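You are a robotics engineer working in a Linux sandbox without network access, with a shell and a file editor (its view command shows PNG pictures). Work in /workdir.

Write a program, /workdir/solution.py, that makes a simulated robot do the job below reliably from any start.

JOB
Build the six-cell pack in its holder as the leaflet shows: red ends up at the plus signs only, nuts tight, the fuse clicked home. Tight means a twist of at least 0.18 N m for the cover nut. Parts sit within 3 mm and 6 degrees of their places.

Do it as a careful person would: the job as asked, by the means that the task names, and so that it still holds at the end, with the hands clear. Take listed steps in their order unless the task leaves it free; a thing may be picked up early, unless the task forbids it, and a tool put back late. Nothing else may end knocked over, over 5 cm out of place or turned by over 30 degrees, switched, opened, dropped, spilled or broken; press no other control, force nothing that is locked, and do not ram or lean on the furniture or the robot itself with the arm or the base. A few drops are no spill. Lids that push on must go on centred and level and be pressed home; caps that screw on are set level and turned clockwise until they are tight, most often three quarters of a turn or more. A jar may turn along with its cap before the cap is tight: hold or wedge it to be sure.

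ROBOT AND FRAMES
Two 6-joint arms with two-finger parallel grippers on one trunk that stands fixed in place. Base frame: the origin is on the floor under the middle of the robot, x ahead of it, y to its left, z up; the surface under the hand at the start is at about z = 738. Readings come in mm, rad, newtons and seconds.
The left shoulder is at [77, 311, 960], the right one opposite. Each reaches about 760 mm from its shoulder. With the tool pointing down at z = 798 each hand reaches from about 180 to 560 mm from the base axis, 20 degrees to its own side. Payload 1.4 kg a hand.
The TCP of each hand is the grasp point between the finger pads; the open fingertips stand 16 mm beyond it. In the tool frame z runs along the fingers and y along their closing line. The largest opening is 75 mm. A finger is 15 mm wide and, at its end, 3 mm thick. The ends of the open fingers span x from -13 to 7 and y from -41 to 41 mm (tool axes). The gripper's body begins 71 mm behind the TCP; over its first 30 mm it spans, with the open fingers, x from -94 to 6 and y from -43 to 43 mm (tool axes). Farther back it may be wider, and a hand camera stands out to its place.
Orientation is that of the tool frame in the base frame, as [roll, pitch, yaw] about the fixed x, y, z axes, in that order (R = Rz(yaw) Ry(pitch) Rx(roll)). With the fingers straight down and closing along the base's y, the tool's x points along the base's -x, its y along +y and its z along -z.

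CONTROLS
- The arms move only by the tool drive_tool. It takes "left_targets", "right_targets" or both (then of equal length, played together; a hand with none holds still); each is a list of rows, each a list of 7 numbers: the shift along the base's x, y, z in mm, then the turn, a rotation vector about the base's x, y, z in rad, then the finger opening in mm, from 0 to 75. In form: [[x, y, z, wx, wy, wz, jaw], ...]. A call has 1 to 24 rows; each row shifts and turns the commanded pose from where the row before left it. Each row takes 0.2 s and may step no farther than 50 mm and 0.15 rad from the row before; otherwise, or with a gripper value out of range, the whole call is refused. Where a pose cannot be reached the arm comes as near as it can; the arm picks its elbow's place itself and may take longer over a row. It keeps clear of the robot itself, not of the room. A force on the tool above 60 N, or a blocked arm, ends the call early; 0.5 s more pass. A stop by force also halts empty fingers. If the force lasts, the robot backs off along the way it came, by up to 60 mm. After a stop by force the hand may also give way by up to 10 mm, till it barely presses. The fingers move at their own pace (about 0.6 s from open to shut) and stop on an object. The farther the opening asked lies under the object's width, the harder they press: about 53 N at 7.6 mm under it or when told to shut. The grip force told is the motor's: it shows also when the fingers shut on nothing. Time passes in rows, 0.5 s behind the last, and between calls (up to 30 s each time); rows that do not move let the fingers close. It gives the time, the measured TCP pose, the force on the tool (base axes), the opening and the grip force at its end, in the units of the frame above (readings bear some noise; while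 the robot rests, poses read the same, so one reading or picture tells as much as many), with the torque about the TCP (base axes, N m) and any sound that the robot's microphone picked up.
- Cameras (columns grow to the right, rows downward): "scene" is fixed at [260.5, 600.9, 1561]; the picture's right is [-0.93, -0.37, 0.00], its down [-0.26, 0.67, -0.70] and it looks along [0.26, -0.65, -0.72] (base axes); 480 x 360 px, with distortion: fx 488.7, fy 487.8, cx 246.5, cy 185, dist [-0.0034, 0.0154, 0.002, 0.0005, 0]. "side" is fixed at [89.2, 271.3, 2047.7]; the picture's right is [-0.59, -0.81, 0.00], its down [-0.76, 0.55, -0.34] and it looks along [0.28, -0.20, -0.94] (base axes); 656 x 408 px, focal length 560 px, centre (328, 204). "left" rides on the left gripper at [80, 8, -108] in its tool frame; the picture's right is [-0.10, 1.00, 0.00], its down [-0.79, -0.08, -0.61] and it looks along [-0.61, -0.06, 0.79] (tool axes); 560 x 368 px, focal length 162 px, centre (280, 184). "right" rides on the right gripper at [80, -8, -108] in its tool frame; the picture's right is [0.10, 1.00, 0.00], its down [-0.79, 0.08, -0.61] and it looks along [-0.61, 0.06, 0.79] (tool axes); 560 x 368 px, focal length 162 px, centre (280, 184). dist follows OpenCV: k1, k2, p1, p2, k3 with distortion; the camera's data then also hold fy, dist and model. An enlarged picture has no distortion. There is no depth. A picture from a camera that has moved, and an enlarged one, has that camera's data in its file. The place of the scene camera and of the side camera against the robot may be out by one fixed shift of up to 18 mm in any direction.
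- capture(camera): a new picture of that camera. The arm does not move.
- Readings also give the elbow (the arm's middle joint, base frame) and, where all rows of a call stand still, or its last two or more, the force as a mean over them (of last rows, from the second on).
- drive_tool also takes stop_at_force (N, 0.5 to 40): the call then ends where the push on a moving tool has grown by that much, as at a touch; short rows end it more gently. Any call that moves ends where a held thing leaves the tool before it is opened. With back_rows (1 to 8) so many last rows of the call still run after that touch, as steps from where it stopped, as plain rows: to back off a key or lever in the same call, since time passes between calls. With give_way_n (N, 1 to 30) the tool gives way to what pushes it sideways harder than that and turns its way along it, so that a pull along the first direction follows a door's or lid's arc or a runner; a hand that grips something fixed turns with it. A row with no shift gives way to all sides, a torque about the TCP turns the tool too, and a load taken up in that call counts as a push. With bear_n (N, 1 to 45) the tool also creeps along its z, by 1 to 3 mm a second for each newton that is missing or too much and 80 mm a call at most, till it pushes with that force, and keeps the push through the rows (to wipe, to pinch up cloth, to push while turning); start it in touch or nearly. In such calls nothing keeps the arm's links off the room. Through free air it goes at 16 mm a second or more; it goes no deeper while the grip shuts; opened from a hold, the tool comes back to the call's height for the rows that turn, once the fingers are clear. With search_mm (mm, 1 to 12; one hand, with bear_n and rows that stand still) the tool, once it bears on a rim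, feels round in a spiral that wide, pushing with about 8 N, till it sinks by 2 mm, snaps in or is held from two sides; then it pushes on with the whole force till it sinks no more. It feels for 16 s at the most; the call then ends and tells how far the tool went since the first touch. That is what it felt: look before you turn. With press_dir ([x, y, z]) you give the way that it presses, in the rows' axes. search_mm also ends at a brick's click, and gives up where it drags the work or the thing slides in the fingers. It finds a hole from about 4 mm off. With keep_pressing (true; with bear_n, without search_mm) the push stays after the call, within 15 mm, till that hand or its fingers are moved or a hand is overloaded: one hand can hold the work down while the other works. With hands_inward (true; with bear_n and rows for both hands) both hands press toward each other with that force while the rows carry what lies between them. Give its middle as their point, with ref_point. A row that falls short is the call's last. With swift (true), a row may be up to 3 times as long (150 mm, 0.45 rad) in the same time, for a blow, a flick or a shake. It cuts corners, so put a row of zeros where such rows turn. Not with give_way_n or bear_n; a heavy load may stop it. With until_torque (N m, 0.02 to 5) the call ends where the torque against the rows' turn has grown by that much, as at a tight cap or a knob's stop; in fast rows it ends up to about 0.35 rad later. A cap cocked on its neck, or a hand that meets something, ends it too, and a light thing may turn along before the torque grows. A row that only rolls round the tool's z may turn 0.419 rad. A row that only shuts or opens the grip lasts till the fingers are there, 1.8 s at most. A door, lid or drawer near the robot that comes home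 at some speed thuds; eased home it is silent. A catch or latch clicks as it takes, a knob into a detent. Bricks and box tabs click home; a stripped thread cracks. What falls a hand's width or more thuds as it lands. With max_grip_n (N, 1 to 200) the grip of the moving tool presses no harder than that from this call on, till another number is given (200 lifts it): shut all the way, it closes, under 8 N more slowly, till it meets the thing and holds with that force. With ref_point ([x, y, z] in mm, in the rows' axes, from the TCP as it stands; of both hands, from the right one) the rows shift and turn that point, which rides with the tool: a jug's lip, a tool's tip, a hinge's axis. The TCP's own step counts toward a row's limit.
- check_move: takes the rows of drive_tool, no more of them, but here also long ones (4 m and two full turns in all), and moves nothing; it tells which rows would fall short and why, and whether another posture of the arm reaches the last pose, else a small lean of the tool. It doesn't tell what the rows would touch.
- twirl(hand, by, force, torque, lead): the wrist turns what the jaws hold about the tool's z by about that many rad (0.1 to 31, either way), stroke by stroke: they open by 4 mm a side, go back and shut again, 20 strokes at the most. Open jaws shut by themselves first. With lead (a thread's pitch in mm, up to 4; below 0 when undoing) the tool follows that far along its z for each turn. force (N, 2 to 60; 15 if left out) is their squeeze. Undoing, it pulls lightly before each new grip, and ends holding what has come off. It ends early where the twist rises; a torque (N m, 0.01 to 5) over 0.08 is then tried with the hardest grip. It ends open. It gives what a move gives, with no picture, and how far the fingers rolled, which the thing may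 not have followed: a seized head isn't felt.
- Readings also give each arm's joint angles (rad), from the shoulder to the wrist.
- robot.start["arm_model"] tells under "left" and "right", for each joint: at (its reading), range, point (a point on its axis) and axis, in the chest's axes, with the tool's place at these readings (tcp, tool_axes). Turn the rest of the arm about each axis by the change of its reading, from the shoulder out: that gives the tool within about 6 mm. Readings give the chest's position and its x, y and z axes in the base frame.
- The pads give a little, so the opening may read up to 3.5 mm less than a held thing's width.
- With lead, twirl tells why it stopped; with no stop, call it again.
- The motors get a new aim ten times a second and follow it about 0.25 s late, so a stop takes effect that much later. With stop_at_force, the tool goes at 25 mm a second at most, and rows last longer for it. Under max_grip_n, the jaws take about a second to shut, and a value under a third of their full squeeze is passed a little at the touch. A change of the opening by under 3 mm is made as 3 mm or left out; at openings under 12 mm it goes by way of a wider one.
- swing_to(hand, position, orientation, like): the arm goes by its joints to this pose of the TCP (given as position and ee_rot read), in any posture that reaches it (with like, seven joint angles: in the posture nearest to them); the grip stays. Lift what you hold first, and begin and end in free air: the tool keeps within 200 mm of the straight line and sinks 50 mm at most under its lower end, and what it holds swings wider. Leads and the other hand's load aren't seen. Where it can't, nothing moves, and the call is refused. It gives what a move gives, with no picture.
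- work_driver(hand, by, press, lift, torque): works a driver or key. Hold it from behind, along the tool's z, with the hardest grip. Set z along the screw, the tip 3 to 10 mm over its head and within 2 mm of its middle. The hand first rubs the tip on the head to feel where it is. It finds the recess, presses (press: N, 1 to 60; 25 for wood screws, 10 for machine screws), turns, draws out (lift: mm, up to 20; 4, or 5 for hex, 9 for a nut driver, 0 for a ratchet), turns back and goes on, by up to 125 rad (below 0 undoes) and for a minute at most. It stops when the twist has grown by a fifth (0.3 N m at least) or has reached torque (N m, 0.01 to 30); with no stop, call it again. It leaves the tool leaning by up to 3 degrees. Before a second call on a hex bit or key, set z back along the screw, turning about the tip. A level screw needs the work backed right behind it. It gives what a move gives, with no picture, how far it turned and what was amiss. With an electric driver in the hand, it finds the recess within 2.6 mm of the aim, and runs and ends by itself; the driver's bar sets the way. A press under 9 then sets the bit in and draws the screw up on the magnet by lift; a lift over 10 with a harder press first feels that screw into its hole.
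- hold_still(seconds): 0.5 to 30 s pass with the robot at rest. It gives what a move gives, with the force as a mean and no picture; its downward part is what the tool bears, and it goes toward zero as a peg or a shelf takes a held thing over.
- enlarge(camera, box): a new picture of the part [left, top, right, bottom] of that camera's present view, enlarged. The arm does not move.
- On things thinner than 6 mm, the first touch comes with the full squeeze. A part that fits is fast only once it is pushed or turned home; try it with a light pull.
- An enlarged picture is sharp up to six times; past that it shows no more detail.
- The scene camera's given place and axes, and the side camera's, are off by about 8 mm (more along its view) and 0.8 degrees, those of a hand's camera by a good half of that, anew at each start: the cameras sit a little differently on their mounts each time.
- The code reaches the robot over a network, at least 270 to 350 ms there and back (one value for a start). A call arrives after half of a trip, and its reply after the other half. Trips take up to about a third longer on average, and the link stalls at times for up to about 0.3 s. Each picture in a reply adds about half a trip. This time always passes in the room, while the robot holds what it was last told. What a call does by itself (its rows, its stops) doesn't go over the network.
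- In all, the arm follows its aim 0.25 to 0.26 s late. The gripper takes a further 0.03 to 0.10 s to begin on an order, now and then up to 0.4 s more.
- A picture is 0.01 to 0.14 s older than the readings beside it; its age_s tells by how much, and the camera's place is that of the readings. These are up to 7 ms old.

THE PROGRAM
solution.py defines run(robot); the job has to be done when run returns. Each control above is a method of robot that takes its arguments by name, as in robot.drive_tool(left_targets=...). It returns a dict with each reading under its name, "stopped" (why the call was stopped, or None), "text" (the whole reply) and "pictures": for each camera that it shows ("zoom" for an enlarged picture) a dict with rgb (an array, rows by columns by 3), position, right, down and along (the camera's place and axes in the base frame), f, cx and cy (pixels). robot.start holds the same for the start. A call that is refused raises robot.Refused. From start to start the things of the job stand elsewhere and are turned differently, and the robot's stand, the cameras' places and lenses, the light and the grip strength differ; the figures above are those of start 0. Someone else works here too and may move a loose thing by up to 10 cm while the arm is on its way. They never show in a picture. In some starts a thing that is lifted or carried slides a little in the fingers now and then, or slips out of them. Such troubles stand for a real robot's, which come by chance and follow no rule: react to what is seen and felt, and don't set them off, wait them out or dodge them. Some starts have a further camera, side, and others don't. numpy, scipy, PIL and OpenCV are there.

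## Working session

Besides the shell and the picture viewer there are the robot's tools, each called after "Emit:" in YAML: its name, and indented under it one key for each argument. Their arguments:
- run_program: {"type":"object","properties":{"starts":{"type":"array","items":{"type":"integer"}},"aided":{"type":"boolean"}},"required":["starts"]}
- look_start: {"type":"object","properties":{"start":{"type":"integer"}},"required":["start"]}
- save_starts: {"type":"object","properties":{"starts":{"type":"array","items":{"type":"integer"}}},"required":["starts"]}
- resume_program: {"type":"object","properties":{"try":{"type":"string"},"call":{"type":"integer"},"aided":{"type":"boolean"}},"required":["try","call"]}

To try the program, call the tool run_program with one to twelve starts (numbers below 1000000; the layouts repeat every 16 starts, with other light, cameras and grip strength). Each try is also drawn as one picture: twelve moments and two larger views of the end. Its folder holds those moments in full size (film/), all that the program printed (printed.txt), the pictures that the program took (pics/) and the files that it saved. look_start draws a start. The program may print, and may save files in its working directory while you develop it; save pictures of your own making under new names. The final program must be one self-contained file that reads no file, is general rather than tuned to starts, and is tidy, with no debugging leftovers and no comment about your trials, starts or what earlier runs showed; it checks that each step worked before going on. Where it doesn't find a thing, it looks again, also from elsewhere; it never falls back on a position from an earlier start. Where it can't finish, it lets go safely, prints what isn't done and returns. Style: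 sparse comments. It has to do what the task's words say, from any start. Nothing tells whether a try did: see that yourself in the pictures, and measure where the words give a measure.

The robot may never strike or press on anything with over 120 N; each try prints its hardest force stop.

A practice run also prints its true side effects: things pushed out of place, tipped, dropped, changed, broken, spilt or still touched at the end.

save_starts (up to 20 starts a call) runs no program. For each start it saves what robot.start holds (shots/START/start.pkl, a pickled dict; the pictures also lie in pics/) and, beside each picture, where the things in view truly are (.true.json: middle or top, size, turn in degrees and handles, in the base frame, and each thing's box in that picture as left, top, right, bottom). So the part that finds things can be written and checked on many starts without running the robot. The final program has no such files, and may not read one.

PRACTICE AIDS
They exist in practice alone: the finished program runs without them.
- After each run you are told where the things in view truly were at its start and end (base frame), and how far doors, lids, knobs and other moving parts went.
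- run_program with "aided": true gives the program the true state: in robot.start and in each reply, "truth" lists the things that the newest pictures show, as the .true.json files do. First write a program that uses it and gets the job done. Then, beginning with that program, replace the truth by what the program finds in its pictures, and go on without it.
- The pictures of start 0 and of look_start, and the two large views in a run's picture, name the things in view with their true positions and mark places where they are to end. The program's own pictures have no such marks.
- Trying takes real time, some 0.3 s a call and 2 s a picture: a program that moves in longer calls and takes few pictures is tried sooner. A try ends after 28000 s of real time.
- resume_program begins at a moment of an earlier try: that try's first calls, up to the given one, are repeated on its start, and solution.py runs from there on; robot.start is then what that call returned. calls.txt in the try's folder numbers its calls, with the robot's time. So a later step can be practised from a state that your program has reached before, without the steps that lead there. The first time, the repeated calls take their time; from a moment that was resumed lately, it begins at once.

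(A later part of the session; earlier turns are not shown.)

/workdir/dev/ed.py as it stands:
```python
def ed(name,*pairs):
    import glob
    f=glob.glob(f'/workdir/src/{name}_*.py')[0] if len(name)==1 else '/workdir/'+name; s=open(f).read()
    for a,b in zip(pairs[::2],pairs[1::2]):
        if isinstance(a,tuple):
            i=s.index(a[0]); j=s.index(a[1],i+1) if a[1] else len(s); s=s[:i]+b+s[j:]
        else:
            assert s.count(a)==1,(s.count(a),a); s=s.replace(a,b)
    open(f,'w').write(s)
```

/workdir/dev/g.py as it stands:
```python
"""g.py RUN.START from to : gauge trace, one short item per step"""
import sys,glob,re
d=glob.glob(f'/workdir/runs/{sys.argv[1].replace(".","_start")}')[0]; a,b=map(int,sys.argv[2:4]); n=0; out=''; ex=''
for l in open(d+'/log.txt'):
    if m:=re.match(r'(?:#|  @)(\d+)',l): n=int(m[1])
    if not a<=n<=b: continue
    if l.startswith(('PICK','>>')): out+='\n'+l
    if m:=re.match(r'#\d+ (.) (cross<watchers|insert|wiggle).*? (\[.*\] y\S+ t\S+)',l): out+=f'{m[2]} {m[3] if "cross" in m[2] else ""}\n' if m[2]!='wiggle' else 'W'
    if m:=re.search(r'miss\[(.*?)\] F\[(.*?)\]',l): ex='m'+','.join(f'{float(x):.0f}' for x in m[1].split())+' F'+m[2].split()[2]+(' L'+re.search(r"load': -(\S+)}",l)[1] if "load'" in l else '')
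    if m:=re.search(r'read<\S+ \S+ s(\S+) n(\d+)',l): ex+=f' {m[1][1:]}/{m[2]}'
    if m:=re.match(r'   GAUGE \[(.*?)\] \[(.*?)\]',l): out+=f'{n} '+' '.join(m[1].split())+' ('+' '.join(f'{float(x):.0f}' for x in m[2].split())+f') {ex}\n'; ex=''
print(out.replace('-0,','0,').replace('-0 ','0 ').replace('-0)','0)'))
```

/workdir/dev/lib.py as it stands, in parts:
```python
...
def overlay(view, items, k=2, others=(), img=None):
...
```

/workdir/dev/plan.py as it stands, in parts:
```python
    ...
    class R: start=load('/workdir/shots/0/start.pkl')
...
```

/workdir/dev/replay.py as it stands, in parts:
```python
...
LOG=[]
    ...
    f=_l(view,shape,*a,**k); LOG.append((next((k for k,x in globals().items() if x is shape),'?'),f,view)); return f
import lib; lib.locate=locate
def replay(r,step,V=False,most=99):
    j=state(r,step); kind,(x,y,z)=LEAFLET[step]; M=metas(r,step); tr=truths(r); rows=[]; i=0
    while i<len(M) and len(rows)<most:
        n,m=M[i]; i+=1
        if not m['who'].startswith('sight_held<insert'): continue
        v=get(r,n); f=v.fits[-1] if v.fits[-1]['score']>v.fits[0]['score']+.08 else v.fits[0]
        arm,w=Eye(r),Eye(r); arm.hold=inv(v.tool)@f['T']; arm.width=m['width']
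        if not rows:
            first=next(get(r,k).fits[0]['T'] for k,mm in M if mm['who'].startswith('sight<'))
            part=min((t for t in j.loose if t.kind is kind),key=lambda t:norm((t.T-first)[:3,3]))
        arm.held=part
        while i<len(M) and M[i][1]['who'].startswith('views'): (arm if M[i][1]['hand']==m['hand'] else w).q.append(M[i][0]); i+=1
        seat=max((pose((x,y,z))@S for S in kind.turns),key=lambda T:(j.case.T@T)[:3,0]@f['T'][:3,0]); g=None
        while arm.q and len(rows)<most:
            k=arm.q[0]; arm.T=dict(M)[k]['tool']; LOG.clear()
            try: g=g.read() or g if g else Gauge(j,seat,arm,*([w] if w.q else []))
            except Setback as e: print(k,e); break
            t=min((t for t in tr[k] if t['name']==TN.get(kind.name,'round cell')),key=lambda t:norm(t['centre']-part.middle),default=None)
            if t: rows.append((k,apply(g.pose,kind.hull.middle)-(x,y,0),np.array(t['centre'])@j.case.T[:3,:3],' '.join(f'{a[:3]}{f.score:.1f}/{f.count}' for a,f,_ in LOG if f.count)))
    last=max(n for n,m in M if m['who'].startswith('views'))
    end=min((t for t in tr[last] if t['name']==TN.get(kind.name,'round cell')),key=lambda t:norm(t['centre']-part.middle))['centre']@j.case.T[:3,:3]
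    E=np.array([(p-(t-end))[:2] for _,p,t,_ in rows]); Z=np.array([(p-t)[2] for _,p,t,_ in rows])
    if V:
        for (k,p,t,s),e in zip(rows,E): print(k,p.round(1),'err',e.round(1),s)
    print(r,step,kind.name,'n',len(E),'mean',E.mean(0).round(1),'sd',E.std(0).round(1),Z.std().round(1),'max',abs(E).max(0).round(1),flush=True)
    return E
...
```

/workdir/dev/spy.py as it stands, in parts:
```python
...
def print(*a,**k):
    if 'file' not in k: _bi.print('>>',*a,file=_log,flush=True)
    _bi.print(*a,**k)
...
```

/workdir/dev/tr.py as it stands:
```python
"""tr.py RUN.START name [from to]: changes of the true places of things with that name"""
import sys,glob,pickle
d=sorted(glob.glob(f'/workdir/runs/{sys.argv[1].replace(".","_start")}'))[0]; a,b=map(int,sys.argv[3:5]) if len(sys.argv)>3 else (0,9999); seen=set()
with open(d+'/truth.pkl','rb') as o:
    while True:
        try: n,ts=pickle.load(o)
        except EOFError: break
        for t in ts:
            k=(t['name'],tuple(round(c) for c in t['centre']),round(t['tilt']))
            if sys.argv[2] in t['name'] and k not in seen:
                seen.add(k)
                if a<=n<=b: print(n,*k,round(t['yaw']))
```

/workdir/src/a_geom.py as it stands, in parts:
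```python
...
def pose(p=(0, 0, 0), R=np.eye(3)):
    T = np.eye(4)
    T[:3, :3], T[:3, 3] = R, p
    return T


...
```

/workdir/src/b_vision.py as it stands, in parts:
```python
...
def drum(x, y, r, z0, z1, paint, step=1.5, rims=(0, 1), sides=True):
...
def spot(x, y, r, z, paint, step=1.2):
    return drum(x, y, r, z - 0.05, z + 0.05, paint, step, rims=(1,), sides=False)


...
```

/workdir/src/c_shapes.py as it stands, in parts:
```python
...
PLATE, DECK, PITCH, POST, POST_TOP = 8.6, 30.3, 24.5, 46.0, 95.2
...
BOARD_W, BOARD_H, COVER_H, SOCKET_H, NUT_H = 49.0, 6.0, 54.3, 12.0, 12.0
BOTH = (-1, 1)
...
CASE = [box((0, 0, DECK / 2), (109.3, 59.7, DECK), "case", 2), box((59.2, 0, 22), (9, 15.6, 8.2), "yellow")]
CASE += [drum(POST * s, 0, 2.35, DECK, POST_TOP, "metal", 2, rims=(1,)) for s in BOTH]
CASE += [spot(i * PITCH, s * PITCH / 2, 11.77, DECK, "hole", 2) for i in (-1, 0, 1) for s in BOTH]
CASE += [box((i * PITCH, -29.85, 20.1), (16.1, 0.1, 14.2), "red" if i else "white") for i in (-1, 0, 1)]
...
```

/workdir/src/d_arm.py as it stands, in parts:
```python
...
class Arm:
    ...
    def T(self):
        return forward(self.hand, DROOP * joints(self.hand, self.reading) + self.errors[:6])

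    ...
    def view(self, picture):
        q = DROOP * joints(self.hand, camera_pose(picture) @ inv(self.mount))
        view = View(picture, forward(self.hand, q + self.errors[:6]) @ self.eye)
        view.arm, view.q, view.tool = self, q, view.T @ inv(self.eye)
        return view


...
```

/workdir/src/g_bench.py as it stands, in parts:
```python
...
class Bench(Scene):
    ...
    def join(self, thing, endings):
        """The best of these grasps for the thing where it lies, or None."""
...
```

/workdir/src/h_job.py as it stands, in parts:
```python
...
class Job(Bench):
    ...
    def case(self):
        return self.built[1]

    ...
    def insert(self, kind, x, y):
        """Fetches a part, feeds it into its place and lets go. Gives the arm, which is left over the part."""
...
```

View /workdir/out/a.png

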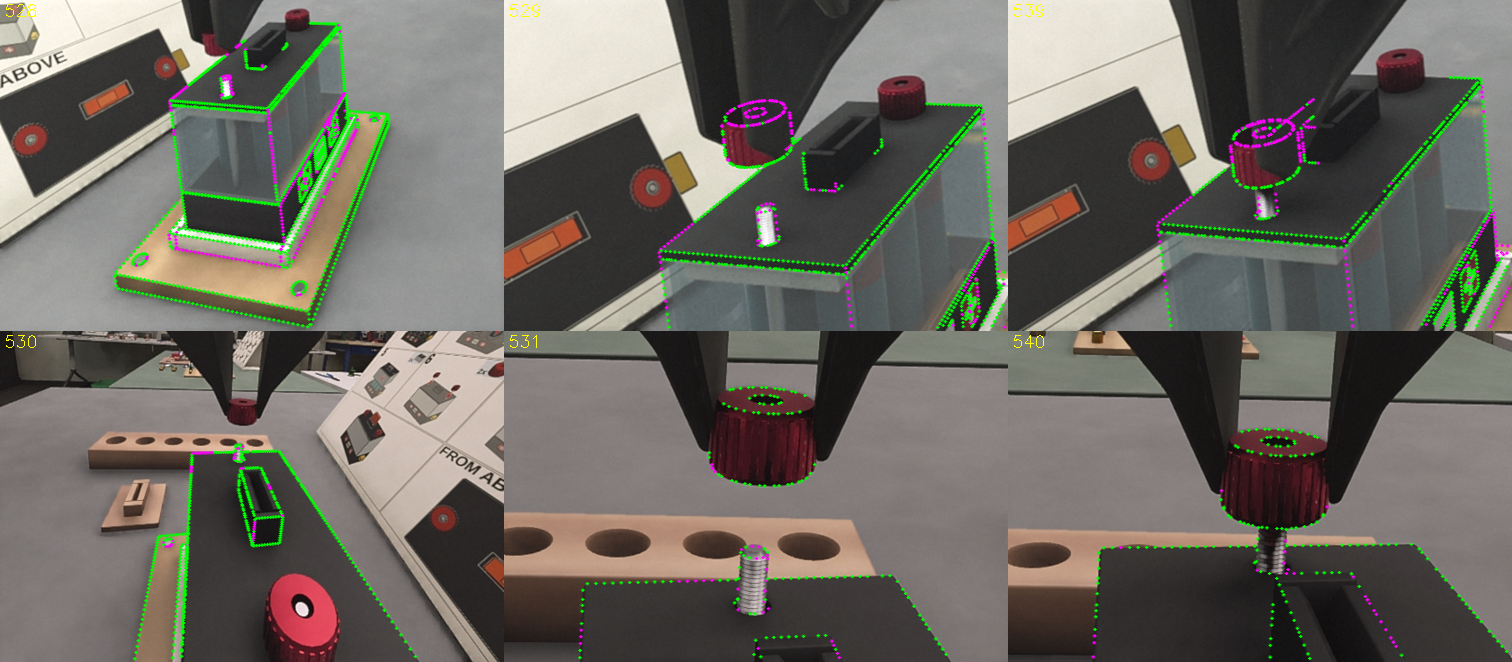

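```bash
cd /workdir/dev && cp -r ../src ../src_030 && python - <<'EOF'
from ed import ed
ed('c',("NUT = [","FUSE = ["),'''NUT = [drum(0, 0, 8.3, 0, 1, "red", 0.8, rims=(0,), sides=False), drum(0, 0, 8.83, 1, 10.4, "red", 0.8, rims=()),
       drum(0, 0, 7.85, 10.4, NUT_H, "red", 0.8, rims=(1,), sides=False), spot(0, 0, 2.75, NUT_H, "hole", 0.7)]

''',"12.0, 12.0","12.0, 11.8")
EOF
R="030.2:8,9 030.3:8,9 030.11:8,9 030.9:8,9 030.13:8,9"; python replay.py -n10 $R
python - <<'EOF'
from ed import ed
ed('b',"self.good = self.score > 0.5 and count > 25","self.good = self.score > max(0.5, 0.8 - count / 80) and count > 10","(1.2 * view.f)","(0.8 * view.f)")
EOF
python replay.py -n10 $R
```

```text
030.2 8 nut n 6 mean [-0.3 -0.3] sd [0.2 0.3] 0.3 max [0.7 0.7]
030.2 9 nut n 10 mean [ 0.2 -0.4] sd [1.1 0.4] 0.3 max [3.3 1.1]
030.3 8 nut n 4 mean [ 0.1 -0.2] sd [0.3 0.4] 0.1 max [0.5 0.7]
030.3 9 nut n 10 mean [ 1.1 -0.3] sd [0.3 0.3] 0.2 max [1.7 0.9]
030.11 8 nut n 5 mean [-0.   0.4] sd [0.3 0.4] 0.4 max [0.4 1. ]
030.11 9 nut n 10 mean [-2.   0.6] sd [1.1 0.2] 0.2 max [4.2 1.1]
030.9 8 nut n 7 mean [ 0. -0.] sd [0.4 0.3] 0.3 max [0.6 0.5]
030.9 9 nut n 10 mean [-2.4  0.8] sd [0.7 0.2] 0.3 max [3.4 1. ]
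030.13 8 nut n 7 mean [0.6 0.2] sd [0.5 0.2] 0.4 max [1.1 0.5]
030.13 9 nut n 10 mean [-1.2  0. ] sd [1.  0.5] 0.2 max [3.1 0.9]
rms [1.48 0.53]
030.2 8 nut n 6 mean [-0.5 -0.3] sd [0.4 0.6] 0.5 max [1.  1.2]
030.2 9 nut n 10 mean [-0.1 -0.4] sd [1.  0.5] 0.3 max [1.9 1.4]
030.3 8 nut n 4 mean [-0.7 -0.6] sd [1.4 0.4] 0.1 max [2.3 1.1]
030.3 9 nut n 10 mean [-0.3 -0.7] sd [0.8 0.3] 0.3 max [1.9 1.1]
030.11 8 nut n 5 mean [ 0.9 -0.4] sd [0.3 0.7] 0.6 max [1.3 1.1]
030.11 9 nut n 10 mean [-0.7  0.2] sd [0.7 0.5] 0.4 max [1.6 1.2]
030.9 8 nut n 7 mean [ 0. -0.] sd [0.4 0.3] 0.3 max [0.6 0.5]
030.9 9 nut n 10 mean [-0.8  0.3] sd [0.9 0.2] 0.3 max [2.  0.6]
030.13 8 nut n 7 mean [1.  0.3] sd [0.9 0.3] 0.3 max [2.3 0.8]
030.13 9 nut n 10 mean [-1.7 -0.2] sd [1.9 0.5] 0.2 max [5.1 1.2]
rms [1.3  0.59]
```

```bash
cd /workdir/dev && python - <<'EOF'
from ed import ed
ed('dev/replay.py',"import lib; lib.locate=locate","""import lib; lib.locate=locate
_b=blend; EST=[]
def blend(e): EST[:]=e; return _b(e)
lib.blend=blend""","for a,f,_ in LOG if f.count)))","for a,f,_ in LOG if f.count)[-50:]+''.join(f' {(T[:3,3]-g.pose[:3,3]).round(1)}~{np.sqrt(np.linalg.eigvalsh(c[:3,:3])).round(1)}' for T,c in EST)))")
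EOF
python replay.py -v -n10 030.13:9 030.2:9 030.3:8 | sed 's/  */ /g;s/\[ /[/g' | cut -c1-210
```

```text
529 [1.8 1. 112.5] err [-4.5 -0.8] S0.9/138 COV1.0/481 CAS0.6/12 COV1.0/100 NUT0.9/80 [-2.6 1.5 -0.5]~[8. 8. 8.] [-1.1 0.2 1. ]~[0.3 0.6 9.8] [0.2 -0.4 0. ]~[0.2 0.2 1. ]
533 [1.6 -0.3 106.2] err [-5.1 -1.2] OV1.0/255 NUT0.7/26 CAS0.7/16 COV0.9/122 NUT1.0/78 [-0.7 -0.4 0.1]~[3. 3. 3.] [-0.4 -0. 0.2]~[0.3 0.6 9.5] [-0.3 0.3 -0.2]~[0.2 0.2 1.1]
536 [1.8 -1.2 103.4] err [-3.5 -0.6] AS0.8/41 COV1.0/250 NUT0.7/23 COV0.9/122 NUT0.9/79 [0.3 0.2 0.2]~[3. 3. 3.] [0.1 0.1 0.1]~[0.3 0.6 9.5] [-0.2 0.1 -0.2]~[0.2 0.2 1.1]
539 [-0. -0.3 100.5] err [-1.4 0.4] AS1.0/40 COV1.0/247 NUT0.7/23 COV0.9/116 NUT0.9/76 [0. -0.2 -0.2]~[3. 3. 3.] [0.1 0.1 0.1]~[0.4 0.6 9.5] [-0.3 0.2 -0.2]~[0.2 0.2 1.2]
542 [0.8 -1.8 102.9] err [-0.9 0.1] AS0.9/28 COV1.0/247 NUT0.7/23 COV0.9/126 NUT0.9/76 [0.1 0.1 -0.1]~[3. 3. 3.] [0.2 0.1 0.1]~[0.4 0.6 9.5] [-0.3 0.2 -0.2]~[0.2 0.2 1.1]
545 [1.5 -3.5 101.8] err [-1. 0.5] AS0.9/28 COV1.0/252 NUT0.7/23 COV0.9/117 NUT0.9/75 [0.5 0.6 -0.3]~[3. 3. 3.] [0.5 -0. -0.2]~[0.3 0.6 9.9] [-0.3 0.3 -0.2]~[0.2 0.2 1.2]
548 [1.2 -3.3 101.8] err [-0.2 -0.4] AS1.0/36 COV1.0/249 NUT0.8/27 COV0.9/112 NUT1.0/80 [1.2 0.5 -0.1]~[3. 3. 3.] [1.1 0.2 -0.4]~[0.3 0.6 9.8] [-0.3 0.2 -0.2]~[0.2 0.2 1.1]
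551 [-0.1 -1.9 101.7] err [-0.2 0. ] AS1.0/38 COV1.0/250 NUT0.7/24 COV0.9/114 NUT0.9/74 [0.2 0.3 0. ]~[3. 3. 3.] [0.2 0.1 0.1]~[0.4 0.6 9.5] [-0.4 0.2 -0.2]~[0.2 0.2 1.2]
554 [0.4 -2.2 101.8] err [0.2 -0.3] AS0.9/33 COV1.0/243 NUT0.7/26 COV0.9/110 NUT0.9/79 [0.4 0.1 -0.3]~[3. 3. 3.] [0.4 0.2 -0.1]~[0.3 0.5 9.4] [-0.2 0.1 -0.2]~[0.2 0.2 1.2]
557 [1. -1.3 101.7] err [0. -0.2] AS0.9/37 COV1.0/247 NUT0.7/24 COV0.9/111 NUT0.9/74 [-0.3 -0.5 0.1]~[3. 3. 3.] [-0.3 -0. 0.3]~[0.4 0.6 9.8] [-0.3 0.2 -0.2]~[0.2 0.2 1.2]
030.13 9 nut n 10 mean [-1.7 -0.2] sd [1.9 0.5] 0.2 max [5.1 1.2]
530 [0.7 0.3 116.9] err [-1.9 -1.4] CAS0.6/22 COV0.8/281 CAS0.6/12 COV0.7/60 NUT0.9/81 [-3.9 -0.3 -0.9]~[8. 8. 8.] [-1.4 -0.8 1. ]~[0.4 0.4 8.8] [1. -0.3 0.3]~[0.2 0.2 1.2]
534 [-0.3 -2.8 105.1] err [-1.8 -1.2] COV0.9/405 NUT0.7/22 CAS0.7/14 COV0.3/37 NUT1.0/79 [2.1 1.3 -0.7]~[3. 3. 3.] [1.8 1.3 -1.3]~[0.3 0.6 10. ] [2. -0.3 0.9]~[0.2 0.3 2. ]
537 [0.5 -1.7 102. ] err [-0.5 0.2] S0.7/106 COV0.9/413 NUT0.8/22 COV0.9/102 NUT0.9/73 [-0.2 0.5 0.9]~[3. 3. 3.] [-0.1 0. 0.3]~[0.3 0.6 10. ] [0. -0.1 -0.1]~[0.2 0.2 1.2]
540 [1.5 -0.2 102.1] err [0.1 -0.3] AS0.7/97 COV0.9/394 NUT0.7/22 COV0.9/112 NUT0.9/81 [0.4 0. -0.1]~[3. 3. 3.] [0.2 0.3 0.1]~[0.3 0.6 10.1] [-0.1 -0.1 -0.1]~[0.2 0.2 1.2]
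543 [2.2 -0.1 102.1] err [0. -0.4] S0.7/101 COV0.9/397 NUT0.6/17 COV0.9/106 NUT0.9/81 [-0.1 -0.5 -0.3]~[3. 3. 3.] [-0.2 0. 0.4]~[0.4 0.6 9.6] [-0.4 -0. -0.2]~[0.2 0.2 1.2]
546 [2.3 -0.2 102.1] err [0.7 -0.3] AS0.7/99 COV0.9/386 NUT0.7/20 COV0.9/107 NUT0.9/75 [-0.5 -0.3 -0.3]~[3. 3. 3.] [-0.3 -0.2 0.5]~[0.4 0.6 9.5] [-0.6 0.1 -0.3]~[0.2 0.2 1.2]
549 [2.2 -0.1 102.1] err [0.6 -0.2] AS0.7/96 COV0.9/396 NUT0.7/19 COV0.9/107 NUT0.9/78 [0.2 -0.1 -0.1]~[3. 3. 3.] [0. 0.2 0.1]~[0.4 0.6 9.8] [-0.5 0. -0.2]~[0.2 0.2 1.2]
552 [5. -1.8 102.1] err [0.9 -0. ] AS0.7/95 COV0.9/389 NUT0.7/20 COV0.9/109 NUT0.9/79 [0.3 0.3 0.1]~[3. 3. 3.] [0.1 0.2 0. ]~[0.3 0.6 9.6] [-0.3 -0. -0.2]~[0.2 0.2 1.2]
555 [5.1 -0.8 102.1] err [0.6 -0.2] AS0.6/92 COV0.9/391 NUT0.7/19 COV0.9/113 NUT0.9/77 [-0.7 -0.6 0.2]~[3. 3. 3.] [-0.7 -0.4 0.6]~[0.3 0.6 9.5] [-0.1 -0. -0.1]~[0.2 0.2 1.2]
560 [7.8 -0.8 105. ] err [0.7 -0.5] UT0.9/12 HOL1.0/153 COV0.6/270 COV0.5/63 NUT0.9/76 [-4.1 0.2 -0.6]~[8. 8. 8.] [-1.2 -1.1 0.8]~[0.4 0.5 8.5] [2.1 -0.4 0.8]~[0.2 0.2 1.2]
030.2 9 nut n 10 mean [-0.1 -0.4] sd [1. 0.5] 0.3 max [1.9 1.4]
359 [0.6 -0.8 116.3] err [-2.3 -0.9] AS0.7/143 COV0.9/399 CAS0.6/12 COV0.8/78 NUT0.9/68 [1.9 2.6 -1.7]~[8. 8. 8.] [-0.2 -0.2 0. ]~[0.3 0.4 5.6] [1.1 0.8 -0.6]~[0.2 0.3 1.1]
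363 [-2.5 1.8 106.5] err [-1.9 -0.3] COV0.9/385 NUT0.8/24 CAS0.8/12 COV0.8/96 NUT0.9/71 [1.8 -1.1 -0.3]~[3. 3. 3.] [1.4 -0.9 0.6]~[0.3 0.6 9.6] [1.5 1. -0.9]~[0.2 0.3 1.1]
366 [-0.1 -0.1 102.4] err [0.6 -1.1] CAS0.7/17 COV0.9/377 NUT0.8/27 COV0.8/89 NUT0.8/67 [0.2 -0.4 0. ]~[3. 3. 3.] [0.8 -0.3 0.3]~[0.3 0.6 9.7] [0.6 0.3 -0.4]~[0.2 0.2 1.1]
369 [0.7 -0.2 97.5] err [0.7 -0.2] CAS0.8/14 COV0.9/347 NUT0.9/27 COV0.8/95 NUT0.8/64 [0.1 -0.1 0.4]~[3. 3. 3.] [0.1 -0.2 0.4]~[0.3 0.5 10. ] [1.2 0.6 -0.8]~[0.2 0.3 1.2]
030.3 8 nut n 4 mean [-0.7 -0.6] sd [1.4 0.4] 0.1 max [2.3 1.1]
rms [1.84 0.63]
```

```bash
cd /workdir/dev && python tr.py 030.13 "pack cover" 500 570; python tr.py 030.13 "nut" 525 562 | tr '\n' ';'; python g.py 030.13 500 560 | cut -c1-110; python see.py 030.13 3 0.9 528p 532p 556p 530p 533p 557p
```

```text
525 cover nut (511, 127, 852) 1 -124;531 cover nut (510, 127, 845) 0 -124;534 cover nut (509, 126, 843) 0 -124;537 cover nut (509, 128, 840) 0 -124;540 cover nut (508, 127, 842) 0 -124;543 cover nut (506, 126, 841) 1 -124;546 cover nut (507, 127, 841) 1 -124;549 cover nut (508, 128, 841) 0 -124;555 cover nut (509, 127, 841) 1 -124;558 cover nut (519, 36, 830) 0 19;558 cover nut (510, 128, 835) 0 -123;
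PICK nut right ease 1.53 w18 from [ 602.7 -150.6  749.9] y15 t40 to [504.7 120.4 849.1] y50 t40
cross<watchers [521.3 263.  936. ] y-60 t45
530 0.3 2.1 105.7 (0 0 0) m0,2,2 F0 .81/22 .92/23 .92/55
533 -0.3 1.4 98.9 (0 0 0) m1,0,0 F0 .64/14 .89/17 .95/53
536 0.1 0.5 96.4 (0 0 0) m1,0,0 F-1 .71/17 .71/17 .95/58
539 -1.9 1.6 93.5 (1 1 0) m2,2,3 F0 .63/17 .70/19 .95/56
542 -0.9 0. 95.9 (0 0 0) m2,3,6 F0 .57/16 .68/19 .94/49
545 -0.3 -1.6 94.7 (0 0 0) m1,2,5 F0 L0.4 .62/16 .73/16 .98/52
548 -0.5 -1.6 94.8 (0 0 0) m1,2,5 F1 L0.4 .72/18 .71/17 .93/51
551 -1.8 0. 94.7 (0 0 0) m0,3,5 F2 L0.8 .67/18 .77/20 .95/57
554 -1.4 -0.3 94.8 (0 0 1) m1,4,6 F2 L1.2 .67/18 .71/17 .95/57
W557 -0.9 0.6 94.8 (0 0 1) m1,4,6 F2 L1.2 .60/15 .68/15 .95/52
W560 -1.8 2.3 88.8 (0 0 1) m1,6,1 F-1 L1.2 .76/19 .73/22 .95/56
```

View /workdir/out/a.png

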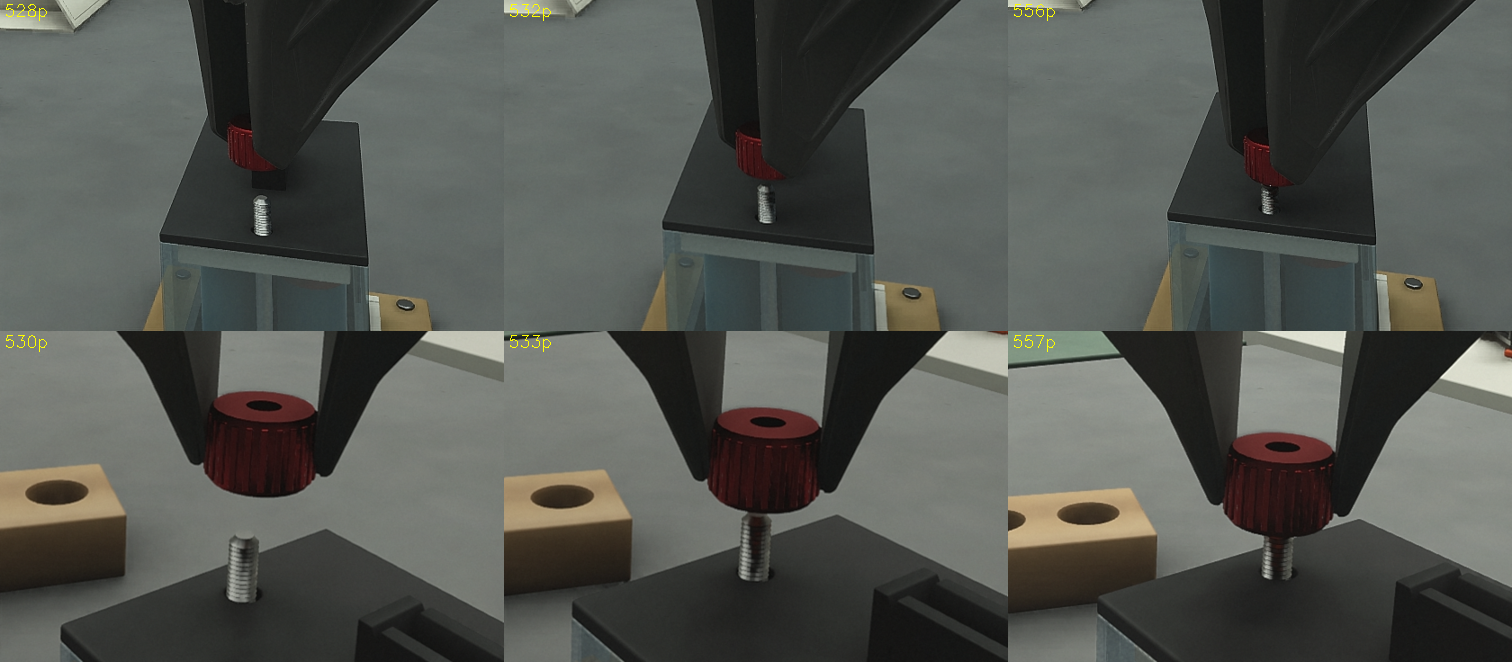

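```bash
cd /workdir/dev && cat > /tmp/t.py <<'EOF'
import sys; sys.path.insert(0,'/workdir/dev')
from replay import *
import replay as R
ALL=[]
_o=lib.locate
def loc(view,shape,g,*a,**k):
    f=_o(view,shape,g,*a,**k); ALL.append((view,shape,f,g[0],a[2])); return f
lib.locate=loc
R.replay(sys.argv[1],int(sys.argv[2]),False,int(sys.argv[3])); ims={}
for v,s,f,g,o in ALL:
    if f.count: print(v.d['hand'][0],round(v.f[0]),len(s),f'{f.score:.2f}/{f.count}',f.T[:3,3].round(1),(f.T-g)[:3,3].round(1),np.degrees(Rotation.from_matrix(f.T[:3,:3]).as_euler('xyz')).round(1))
    ims[id(v)]=overlay(v,[(s,f.T)],1.3,o,ims.get(id(v)))
L=[im[::-1,::-1] for im in ims.values()]
cv2.imwrite('/workdir/out/a.png',np.hstack([L[int(i)] for i in sys.argv[4:]]))
EOF
python /tmp/t.py 030.13 9 4 2 3
```

```text
030.13 9 nut n 4 mean [-2.2 -0.3] sd [1.4 0.6] 0.3 max [3.7 0.9]
l 529 9 0.93/439 [513.2  76.7 740.8] [-0.6 -2.8 -1.5] [ -0.    0.  -85.2]
l 529 18 0.70/64 [512.2  77.  740.9] [-0.4  0.1  0. ] [ -0.   0. -85.]
l 529 5 0.97/333 [513.2  77.1 772. ] [0.4 0.2 0.4] [ 0.1 -0.1 95.1]
l 959 9 0.99/66 [513.2  77.1 741.2] [-0.1  0.1 -0.1] [ -0.1   0.2 -85.2]
l 959 18 0.78/32 [512.   77.4 741.2] [-0.2 -0.   0. ] [ -0.2   0.2 -85.3]
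l 959 5 0.97/291 [513.   77.8 772.2] [0.1 0.7 0.3] [ 0.2 -0.2 95.1]
l 959 4 0.77/23 [509.6 122.9 849.3] [-1.5 -0.9  1.8] [  0.9   0.9 140.4]
r 330 9 0.87/118 [513.4  80.8 742.7] [-0.4  1.3  0.3] [ -0.   0. -85.]
r 330 18 0.87/138 [512.8  81.  742.3] [ 0.6  0.  -0.3] [ -0.3   0.1 -85. ]
r 330 5 0.99/481 [513.5  80.7 773.3] [-0.5 -0.1  0.3] [ 0.1 -0.2 95.4]
r 973 18 0.60/12 [512.9  80.9 742.7] [ 0.1 -0.1 -0. ] [ -0.1   0.2 -85. ]
r 973 5 0.95/100 [513.5  80.9 773.3] [0.  0.2 0. ] [ 0.1 -0.3 95.5]
r 973 4 0.94/80 [509.7 124.5 849.5] [-1.6 -2.   1. ] [  0.3  -0.6 140.4]
l 973 9 0.96/74 [513.   77.8 741.4] [-0.1 -0.  -0.1] [ -0.2   0.2 -85. ]
l 973 18 0.64/14 [512.4  77.9 741.4] [-0. -0.  0.] [ -0.2   0.2 -85. ]
l 973 5 0.97/255 [513.1  78.2 772.3] [-0.   0.4  0.2] [ 0.2 -0.3 95.2]
l 973 4 0.72/26 [508.5 122.5 842.3] [ 0.3 -0.   0.3] [ -0.2  -0.1 140.2]
r 973 18 0.73/16 [512.1  81.3 742.5] [-0.8  0.3 -0.2] [ -0.1   0.3 -84.8]
r 973 5 0.92/122 [513.2  81.7 773.6] [0.4 0.4 0.4] [ 0.  -0.3 95.7]
r 973 4 0.96/78 [508.  125.3 843.2] [ 0.1  0.  -0. ] [ -0.2  -0.2 140.3]
l 963 9 0.90/83 [512.9  78.  741.6] [-0.1 -0.1 -0. ] [ -0.2   0.3 -85.1]
l 963 18 0.82/41 [511.9  78.2 741.6] [-0.2 -0.   0. ] [ -0.2   0.3 -85.3]
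l 963 5 0.98/250 [513.   78.5 772.4] [ 0.  -0.1  0.1] [ 0.2 -0.3 95.2]
l 963 4 0.72/23 [507.5 121.6 839.6] [-0.2 -0.   0. ] [ -0.1  -0.  140.1]
r 973 5 0.90/122 [513.3  81.4 773.8] [ 0.3 -0.1  0.2] [ 0.1 -0.3 95.6]
r 973 4 0.94/79 [507.3 124.8 840.7] [-0.  0.  0.] [ -0.3  -0.3 140.4]
l 973 9 0.97/76 [513.   78.  741.7] [ 0.1 -0.  -0.1] [ -0.2   0.3 -84.9]
l 973 18 0.95/40 [511.9  78.2 741.7] [-0.1  0.   0. ] [ -0.2   0.3 -85.4]
l 973 5 0.97/247 [513.   78.6 772.4] [-0.   0.1  0.1] [ 0.2 -0.3 95.2]
l 973 4 0.68/23 [508.4 123.6 836.8] [ 0.4 -0.   0.3] [ -0.8   0.1 140. ]
r 963 5 0.89/116 [512.8  81.2 773.6] [-0.4 -0.2 -0.1] [ 0.1 -0.3 95.6]
r 963 4 0.94/76 [507.8 126.6 837.6] [-0.1 -0.1  0. ] [ -0.9  -0.2 140.4]
```

View /workdir/out/a.png

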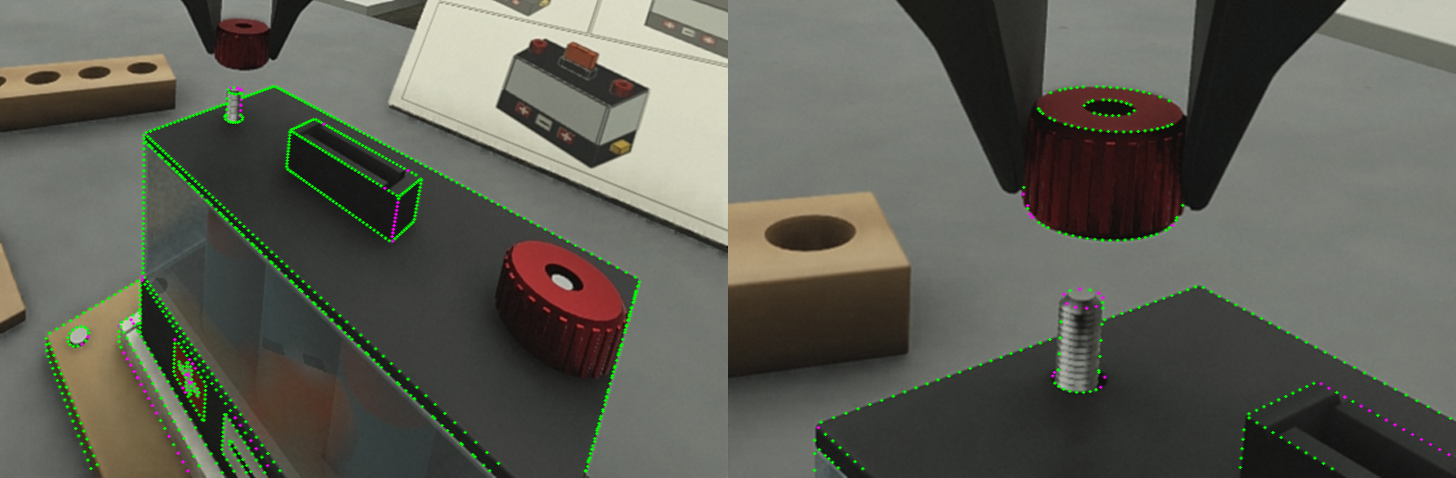

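```bash
cd /workdir/dev && python - <<'EOF'
from ed import ed
ed('dev/replay.py',"np.array(t['centre'])@j.case.T[:3,:3]","np.array(t['centre'])","['centre']@j.case.T[:3,:3]","['centre']","(p-(t-end))","(p-(t-end)@j.case.T[:3,:3])")
ed('c','''CASE += [drum(POST * s, 0, 2.35, DECK, POST_TOP, "metal", 2, rims=(1,)) for s in BOTH]
''','''CASE += [drum(POST * s, 0, 2.35, DECK, POST_TOP - 1, "metal", 1, rims=()) for s in BOTH]
CASE += [drum(POST * s, 0, 1.45, POST_TOP - 1, POST_TOP, "metal", rims=(1,), sides=False) for s in BOTH]
''')
EOF
R="030.2:8,9 030.3:8,9 030.11:8,9 030.9:8,9 030.13:8,9"; python replay.py -n10 $R;  python replay.py -n8 030.2:6,7 030.3:6,7 030.11:6,7 030.9:6 030.13:6,7 030.14:6 030.1:6
```

```text
030.2 8 nut n 6 mean [-0.1 -1.2] sd [0.4 0.4] 0.6 max [0.7 1.6]
030.2 9 nut n 10 mean [ 0.3 -0.5] sd [0.2 0.3] 0.1 max [0.7 1. ]
030.3 8 nut n 4 mean [ 0.4 -0.6] sd [0.3 0.3] 0.3 max [1. 1.]
030.3 9 nut n 10 mean [ 0.4 -0.7] sd [0.5 0.3] 0.3 max [1.5 1.3]
030.11 8 nut n 5 mean [ 0.7 -0.4] sd [0.3 0.7] 0.6 max [1.1 1.2]
030.11 9 nut n 10 mean [-0.3  0. ] sd [0.4 0.4] 0.3 max [0.9 0.8]
030.9 8 nut n 7 mean [ 0.2 -0.5] sd [0.4 0.4] 0.3 max [0.8 1. ]
030.9 9 nut n 10 mean [-0.5  0.2] sd [0.2 0.2] 0.3 max [0.7 0.6]
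030.13 8 nut n 7 mean [0.2 0. ] sd [0.4 0.3] 0.3 max [0.6 0.5]
030.13 9 nut n 10 mean [ 0.6 -0.1] sd [0.3 0.3] 0.2 max [1.  0.7]
rms [0.54 0.63]
030.2 6 contact board n 8 mean [-0.   0.2] sd [0.4 0.3] 0.3 max [0.6 0.6]
030.2 7 cover n 8 mean [0.1 0.3] sd [0.7 0.4] 0.7 max [1.7 1.3]
030.3 6 contact board n 6 mean [-0.5  0.7] sd [0.1 0.2] 0.2 max [0.7 1.1]
030.3 7 cover n 8 mean [-0.2 -0. ] sd [0.3 0.4] 0.3 max [0.9 0.6]
030.11 6 contact board n 7 mean [ 0.5 -0. ] sd [0.3 0.3] 0.2 max [1.1 0.5]
030.11 7 cover n 8 mean [ 0.5 -0.3] sd [0.4 0.4] 0.2 max [1.1 0.8]
030.9 6 contact board n 8 mean [0.  0.2] sd [0.4 0.3] 0.3 max [0.6 0.5]
030.13 6 contact board n 8 mean [-0.5 -0. ] sd [0.3 0.3] 0.3 max [0.9 0.5]
030.13 7 cover n 8 mean [-0.3  0.1] sd [0.2 0.3] 0.2 max [0.6 0.5]
030.14 6 contact board n 8 mean [-0.6  1.9] sd [0.3 0.8] 0.4 max [1.1 3. ]
030.1 6 contact board n 8 mean [ 0.2 -0.4] sd [0.3 0.2] 0.2 max [0.5 0.7]
rms [0.52 0.74]
```

```bash
cd /workdir/dev && python replay.py -v -n12 030.14:6 | sed 's/  */ /g;s/\[ /[/g;s/~\[[^]]*\]//g' | cut -c1-170; python lg.py 030.14 | head -5; python g.py 030.14 240 330 | head -20 | cut -c1-100
```

```text
264 [1.3 -8.7 108.2] err [-0.4 2.6] .9/582 BOA0.7/517 HOL0.5/117 CAS0.5/142 BOA0.9/564 [2. 8. 1.1] [0.3 -0.4 0.2] [2. 8. 1.2]
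267 [0.5 -0.2 113.6] err [-1.1 3. ] 0.9/622 BOA0.9/543 HOL0.3/49 CAS0.4/128 BOA0.9/548 [-0. 1.2 -0.2] [0.3 -0.6 0.2] [2.2 9.2 0.9]
270 [0.7 -0.4 106.3] err [-1. 2.8] 0.9/596 BOA0.9/551 HOL0.3/53 CAS0.4/135 BOA0.9/555 [-0.2 0. -0.3] [0.2 -0.4 0.2] [1.9 9.2 0.7]
273 [0.8 -1.9 99.8] err [-0.9 1.3] 0.9/552 BOA0.8/494 HOL0.4/81 CAS0.4/113 BOA0.9/543 [-0.3 0.4 -0.1] [0.3 -0.5 0.3] [1.7 9.7 0.6]
276 [-0.4 0.6 100.2] err [-0.3 1.6] 0.9/576 BOA0.8/510 HOL0.4/86 CAS0.4/123 BOA0.9/560 [0.1 0.4 -0.2] [0.2 -0.4 0.2] [1.8 10.1 0.4]
279 [-1.3 0.8 97.1] err [-0.3 0.7] 0.9/556 BOA0.8/483 HOL0.3/84 CAS0.4/120 BOA0.9/549 [0.6 -0.4 -0. ] [0. -0.1 0. ] [2.4 9.8 0.4]
282 [-0.8 1.1 97.1] err [-0.8 1.1] 0.9/556 BOA0.8/495 HOL0.2/78 CAS0.4/111 BOA0.9/556 [0.2 -0.1 0.1] [0.1 -0.2 0.1] [2.6 9.7 0.4]
285 [-1.2 0.9 95.5] err [-0.1 1.8] 0.9/551 BOA0.8/504 HOL0.3/88 CAS0.4/104 BOA0.9/558 [0.6 -0.5 -0.2] [-0. -0. -0.] [3.2 9.2 0.2]
288 [-0.6 0.5 81. ] err [-0.5 1.5] S0.9/517 BOA0.8/462 HOL0.3/96 CAS0.3/93 BOA0.8/510 [0.1 -1. -0.5] [-0. 0. -0.] [3.4 8.3 -0.3]
291 [0. 0.7 77.6] err [0. 0.7] 0.9/512 BOA0.8/491 HOL0.3/95 CAS0.4/118 BOA0.8/507 [0.2 -0.4 0.2] [-0.1 0. -0. ] [3.5 7.8 -0.1]
030.14 6 contact board n 10 mean [-0.5 1.7] sd [0.4 0.8] 0.4 max [1.1 3. ]
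rms [0.65 1.89]
== 030_start14
 |0@42 l2.1 |1@73 r1.9 |2@107 l1.9 |3@142 l1.3 |4@169 l1.2 |5@198 l1.3 |6@225 via r1.4 l1.4
   296 >> contact board: the contact board is not in its place
   334 >> contact board: no contact board is to be seen
   382 >> contact board: no contact board is to be seen

PICK contact board left ease 1.42 w49.0 from [ 336.7 -174.3  762.9] y-60 t40 to [556.5  59.1 845.9] 
cross<watchers [490.6 -89.8 947.6] y5 t45
264 1.2 -8.7 104.2 (-1 0 1) m1,-3,0 F0 .74/465 .88/463
267 0.4 0.2 109.5 (1 0 0) m1,0,5 F-2 .90/488 .86/449
270 0.4 0.1 102.1 (0 0 0) m2,0,8 F1 .88/499 .89/456
273 0.7 -1.8 95.7 (0 0 0) m0,0,4 F-1 .80/442 .86/452
276 -0.3 0.4 96.3 (0 0 0) m1,0,6 F-2 .78/444 .87/459
279 -1.4 0.9 93.1 (0 0 0) m2,1,4 F0 .78/428 .85/450
282 -0.9 1.2 93. (0 0 0) m2,1,4 F0 .78/432 .88/463
285 -1.3 1. 91.5 (0 0 0) m3,2,3 F0 L0.4 .82/457 .87/474
288 -0.5 0.5 77. (0 0 0) m2,2,4 F0 L0.4 .78/432 .82/417
291 0.1 0.7 73.7 (0 0 0) m3,2,4 F2 L0.4 .81/443 .83/413
insert 

>> contact board: the contact board is not in its place
```

```bash
cd /workdir/dev && python lg.py 030.14 260 264 -v | cut -c1-130;  python lg.py 030.14 294 304 -v | cut -c1-130; python see.py 030.14 3 0.9 264 295 296
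```

```text
== 030_start14
#260 l cross<travel n22 [557 57.7 884.1] y-84 t41 miss[-0.6 -1.6 -7.8] F[8 -3 1] M[0.05 0.09 0.03] w48.1/54 
#261 r cross<watchers n21 [490.6 -89.8 947.6] y5 t45 miss[0.8 -3.4 0.1] F[-1 0 0] M[-0.04 0.01 0] w75.0/0 
 @262 sight_held<insert BOARD s0.80 n421 [557 49.2 860] [-0.8 -0.3 -83.2] moved[0 -0 -0] 0.1s
 @262 sight_held<insert BOARD s0.81 n424 [557 49.1 860] [-0.8 -0.3 -83.2] moved[-0.6 4.8 -0.5] 0.3s
 @263 anchor<read HOLDER s0.87 n459 [557.3 50.8 754.7] [0.1 -0.1 -83.9] moved[-0.6 -1.4 0.1] 0.1s
 @263 anchor<read CASE s0.91 n500 [556.7 51.2 754.8] [-0 -0.1 -83.8] moved[-0 0.1 0.1] 0.1s
 @263 read<__init__ BOARD s0.74 n465 [547.9 49 859.1] [-1.3 -0.3 -82.9] moved[-8.6 -2 0.3] 0.2s
 @264 anchor<read HOLDER s0.46 n117 [569.2 51.7 754] [0.1 -0 -83.8] moved[11.4 -0.5 -0.6] 0.1s
 @264 anchor<read CASE s0.45 n108 [563.7 53.7 754.9] [0.3 0.1 -83.8] moved[6.3 1 0.2] 0.1s
 @264 read<__init__ BOARD s0.88 n463 [557 49.2 860] [-0.8 -0.4 -83.2] moved[0 0 0] 0.1s
 GAUGE [1.2 -8.7 104.2] [-1.1 -0.2 0.8] hold [7.5 -0.3 16.5] [180 -41 180]
== 030_start14
#294 l let_go<insert n4 [562.6 55 885.5] y-84 t41 miss[2.1 2.1 1.6] F[-10 3 -2] M[0 -0.1 0] w58.0/0 
 @295 anchor<skew HOLDER s0.20 n41 [557.7 50.3 760.5] [0.1 -0 -83.6] moved[-0.1 -1.9 5.8] 0.1s
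 @295 anchor<skew CASE s0.32 n66 [556.5 51.6 755.5] [0.1 -0 -83.9] moved[-0.7 -1.1 0.9] 0.1s
 @296 rise<finish BOARD s0.32 n212 [557.3 52.5 830.1] [0.5 0.8 -83.9] moved[0.2 -0.1 1.1] 0.4s
>> contact board: the contact board is not in its place
#297 r cross<park n21 [250 -400 950] y-10 t-0 miss[1.7 -0.8 -0.7] F[0 0 0] M[-0.03 0.03 -0.02] w75.0/0 
#299 l cross<park n25 [250 400 950] y10 t-0 miss[-0.9 -2.6 -1.7] F[1 1 0] M[-0.06 0.03 -0.06] w58.0/0 
#301 l cross<travel n25 [554 52.3 888.9] y6 t30 miss[-0.4 1.7 1.2] F[4 -3 0] M[0.03 0.06 0] w58.0/0 
 @302 anchor<skew HOLDER s0.93 n259 [563.5 53.4 755.3] [0.3 0.1 -83.6] moved[5.6 1.2 0.6] 0.1s
 @302 anchor<skew CASE s0.96 n475 [562.8 53.7 755.3] [0.1 0.1 -83.5] moved[-0 -0.1 0] 0.1s
 @303 rise<recover BOARD s0.79 n589 [562.4 52.9 829.6] [0.2 0 -83.7] moved[-0.3 -0.7 -0.1] 0.4s
#304 l cross<overlook n18 [300 230 1060] y-10 t20 miss[-0.5 -0.1 -2.5] F[1 0 1] M[0.01 0.02 0.06] w58.0/0 
```

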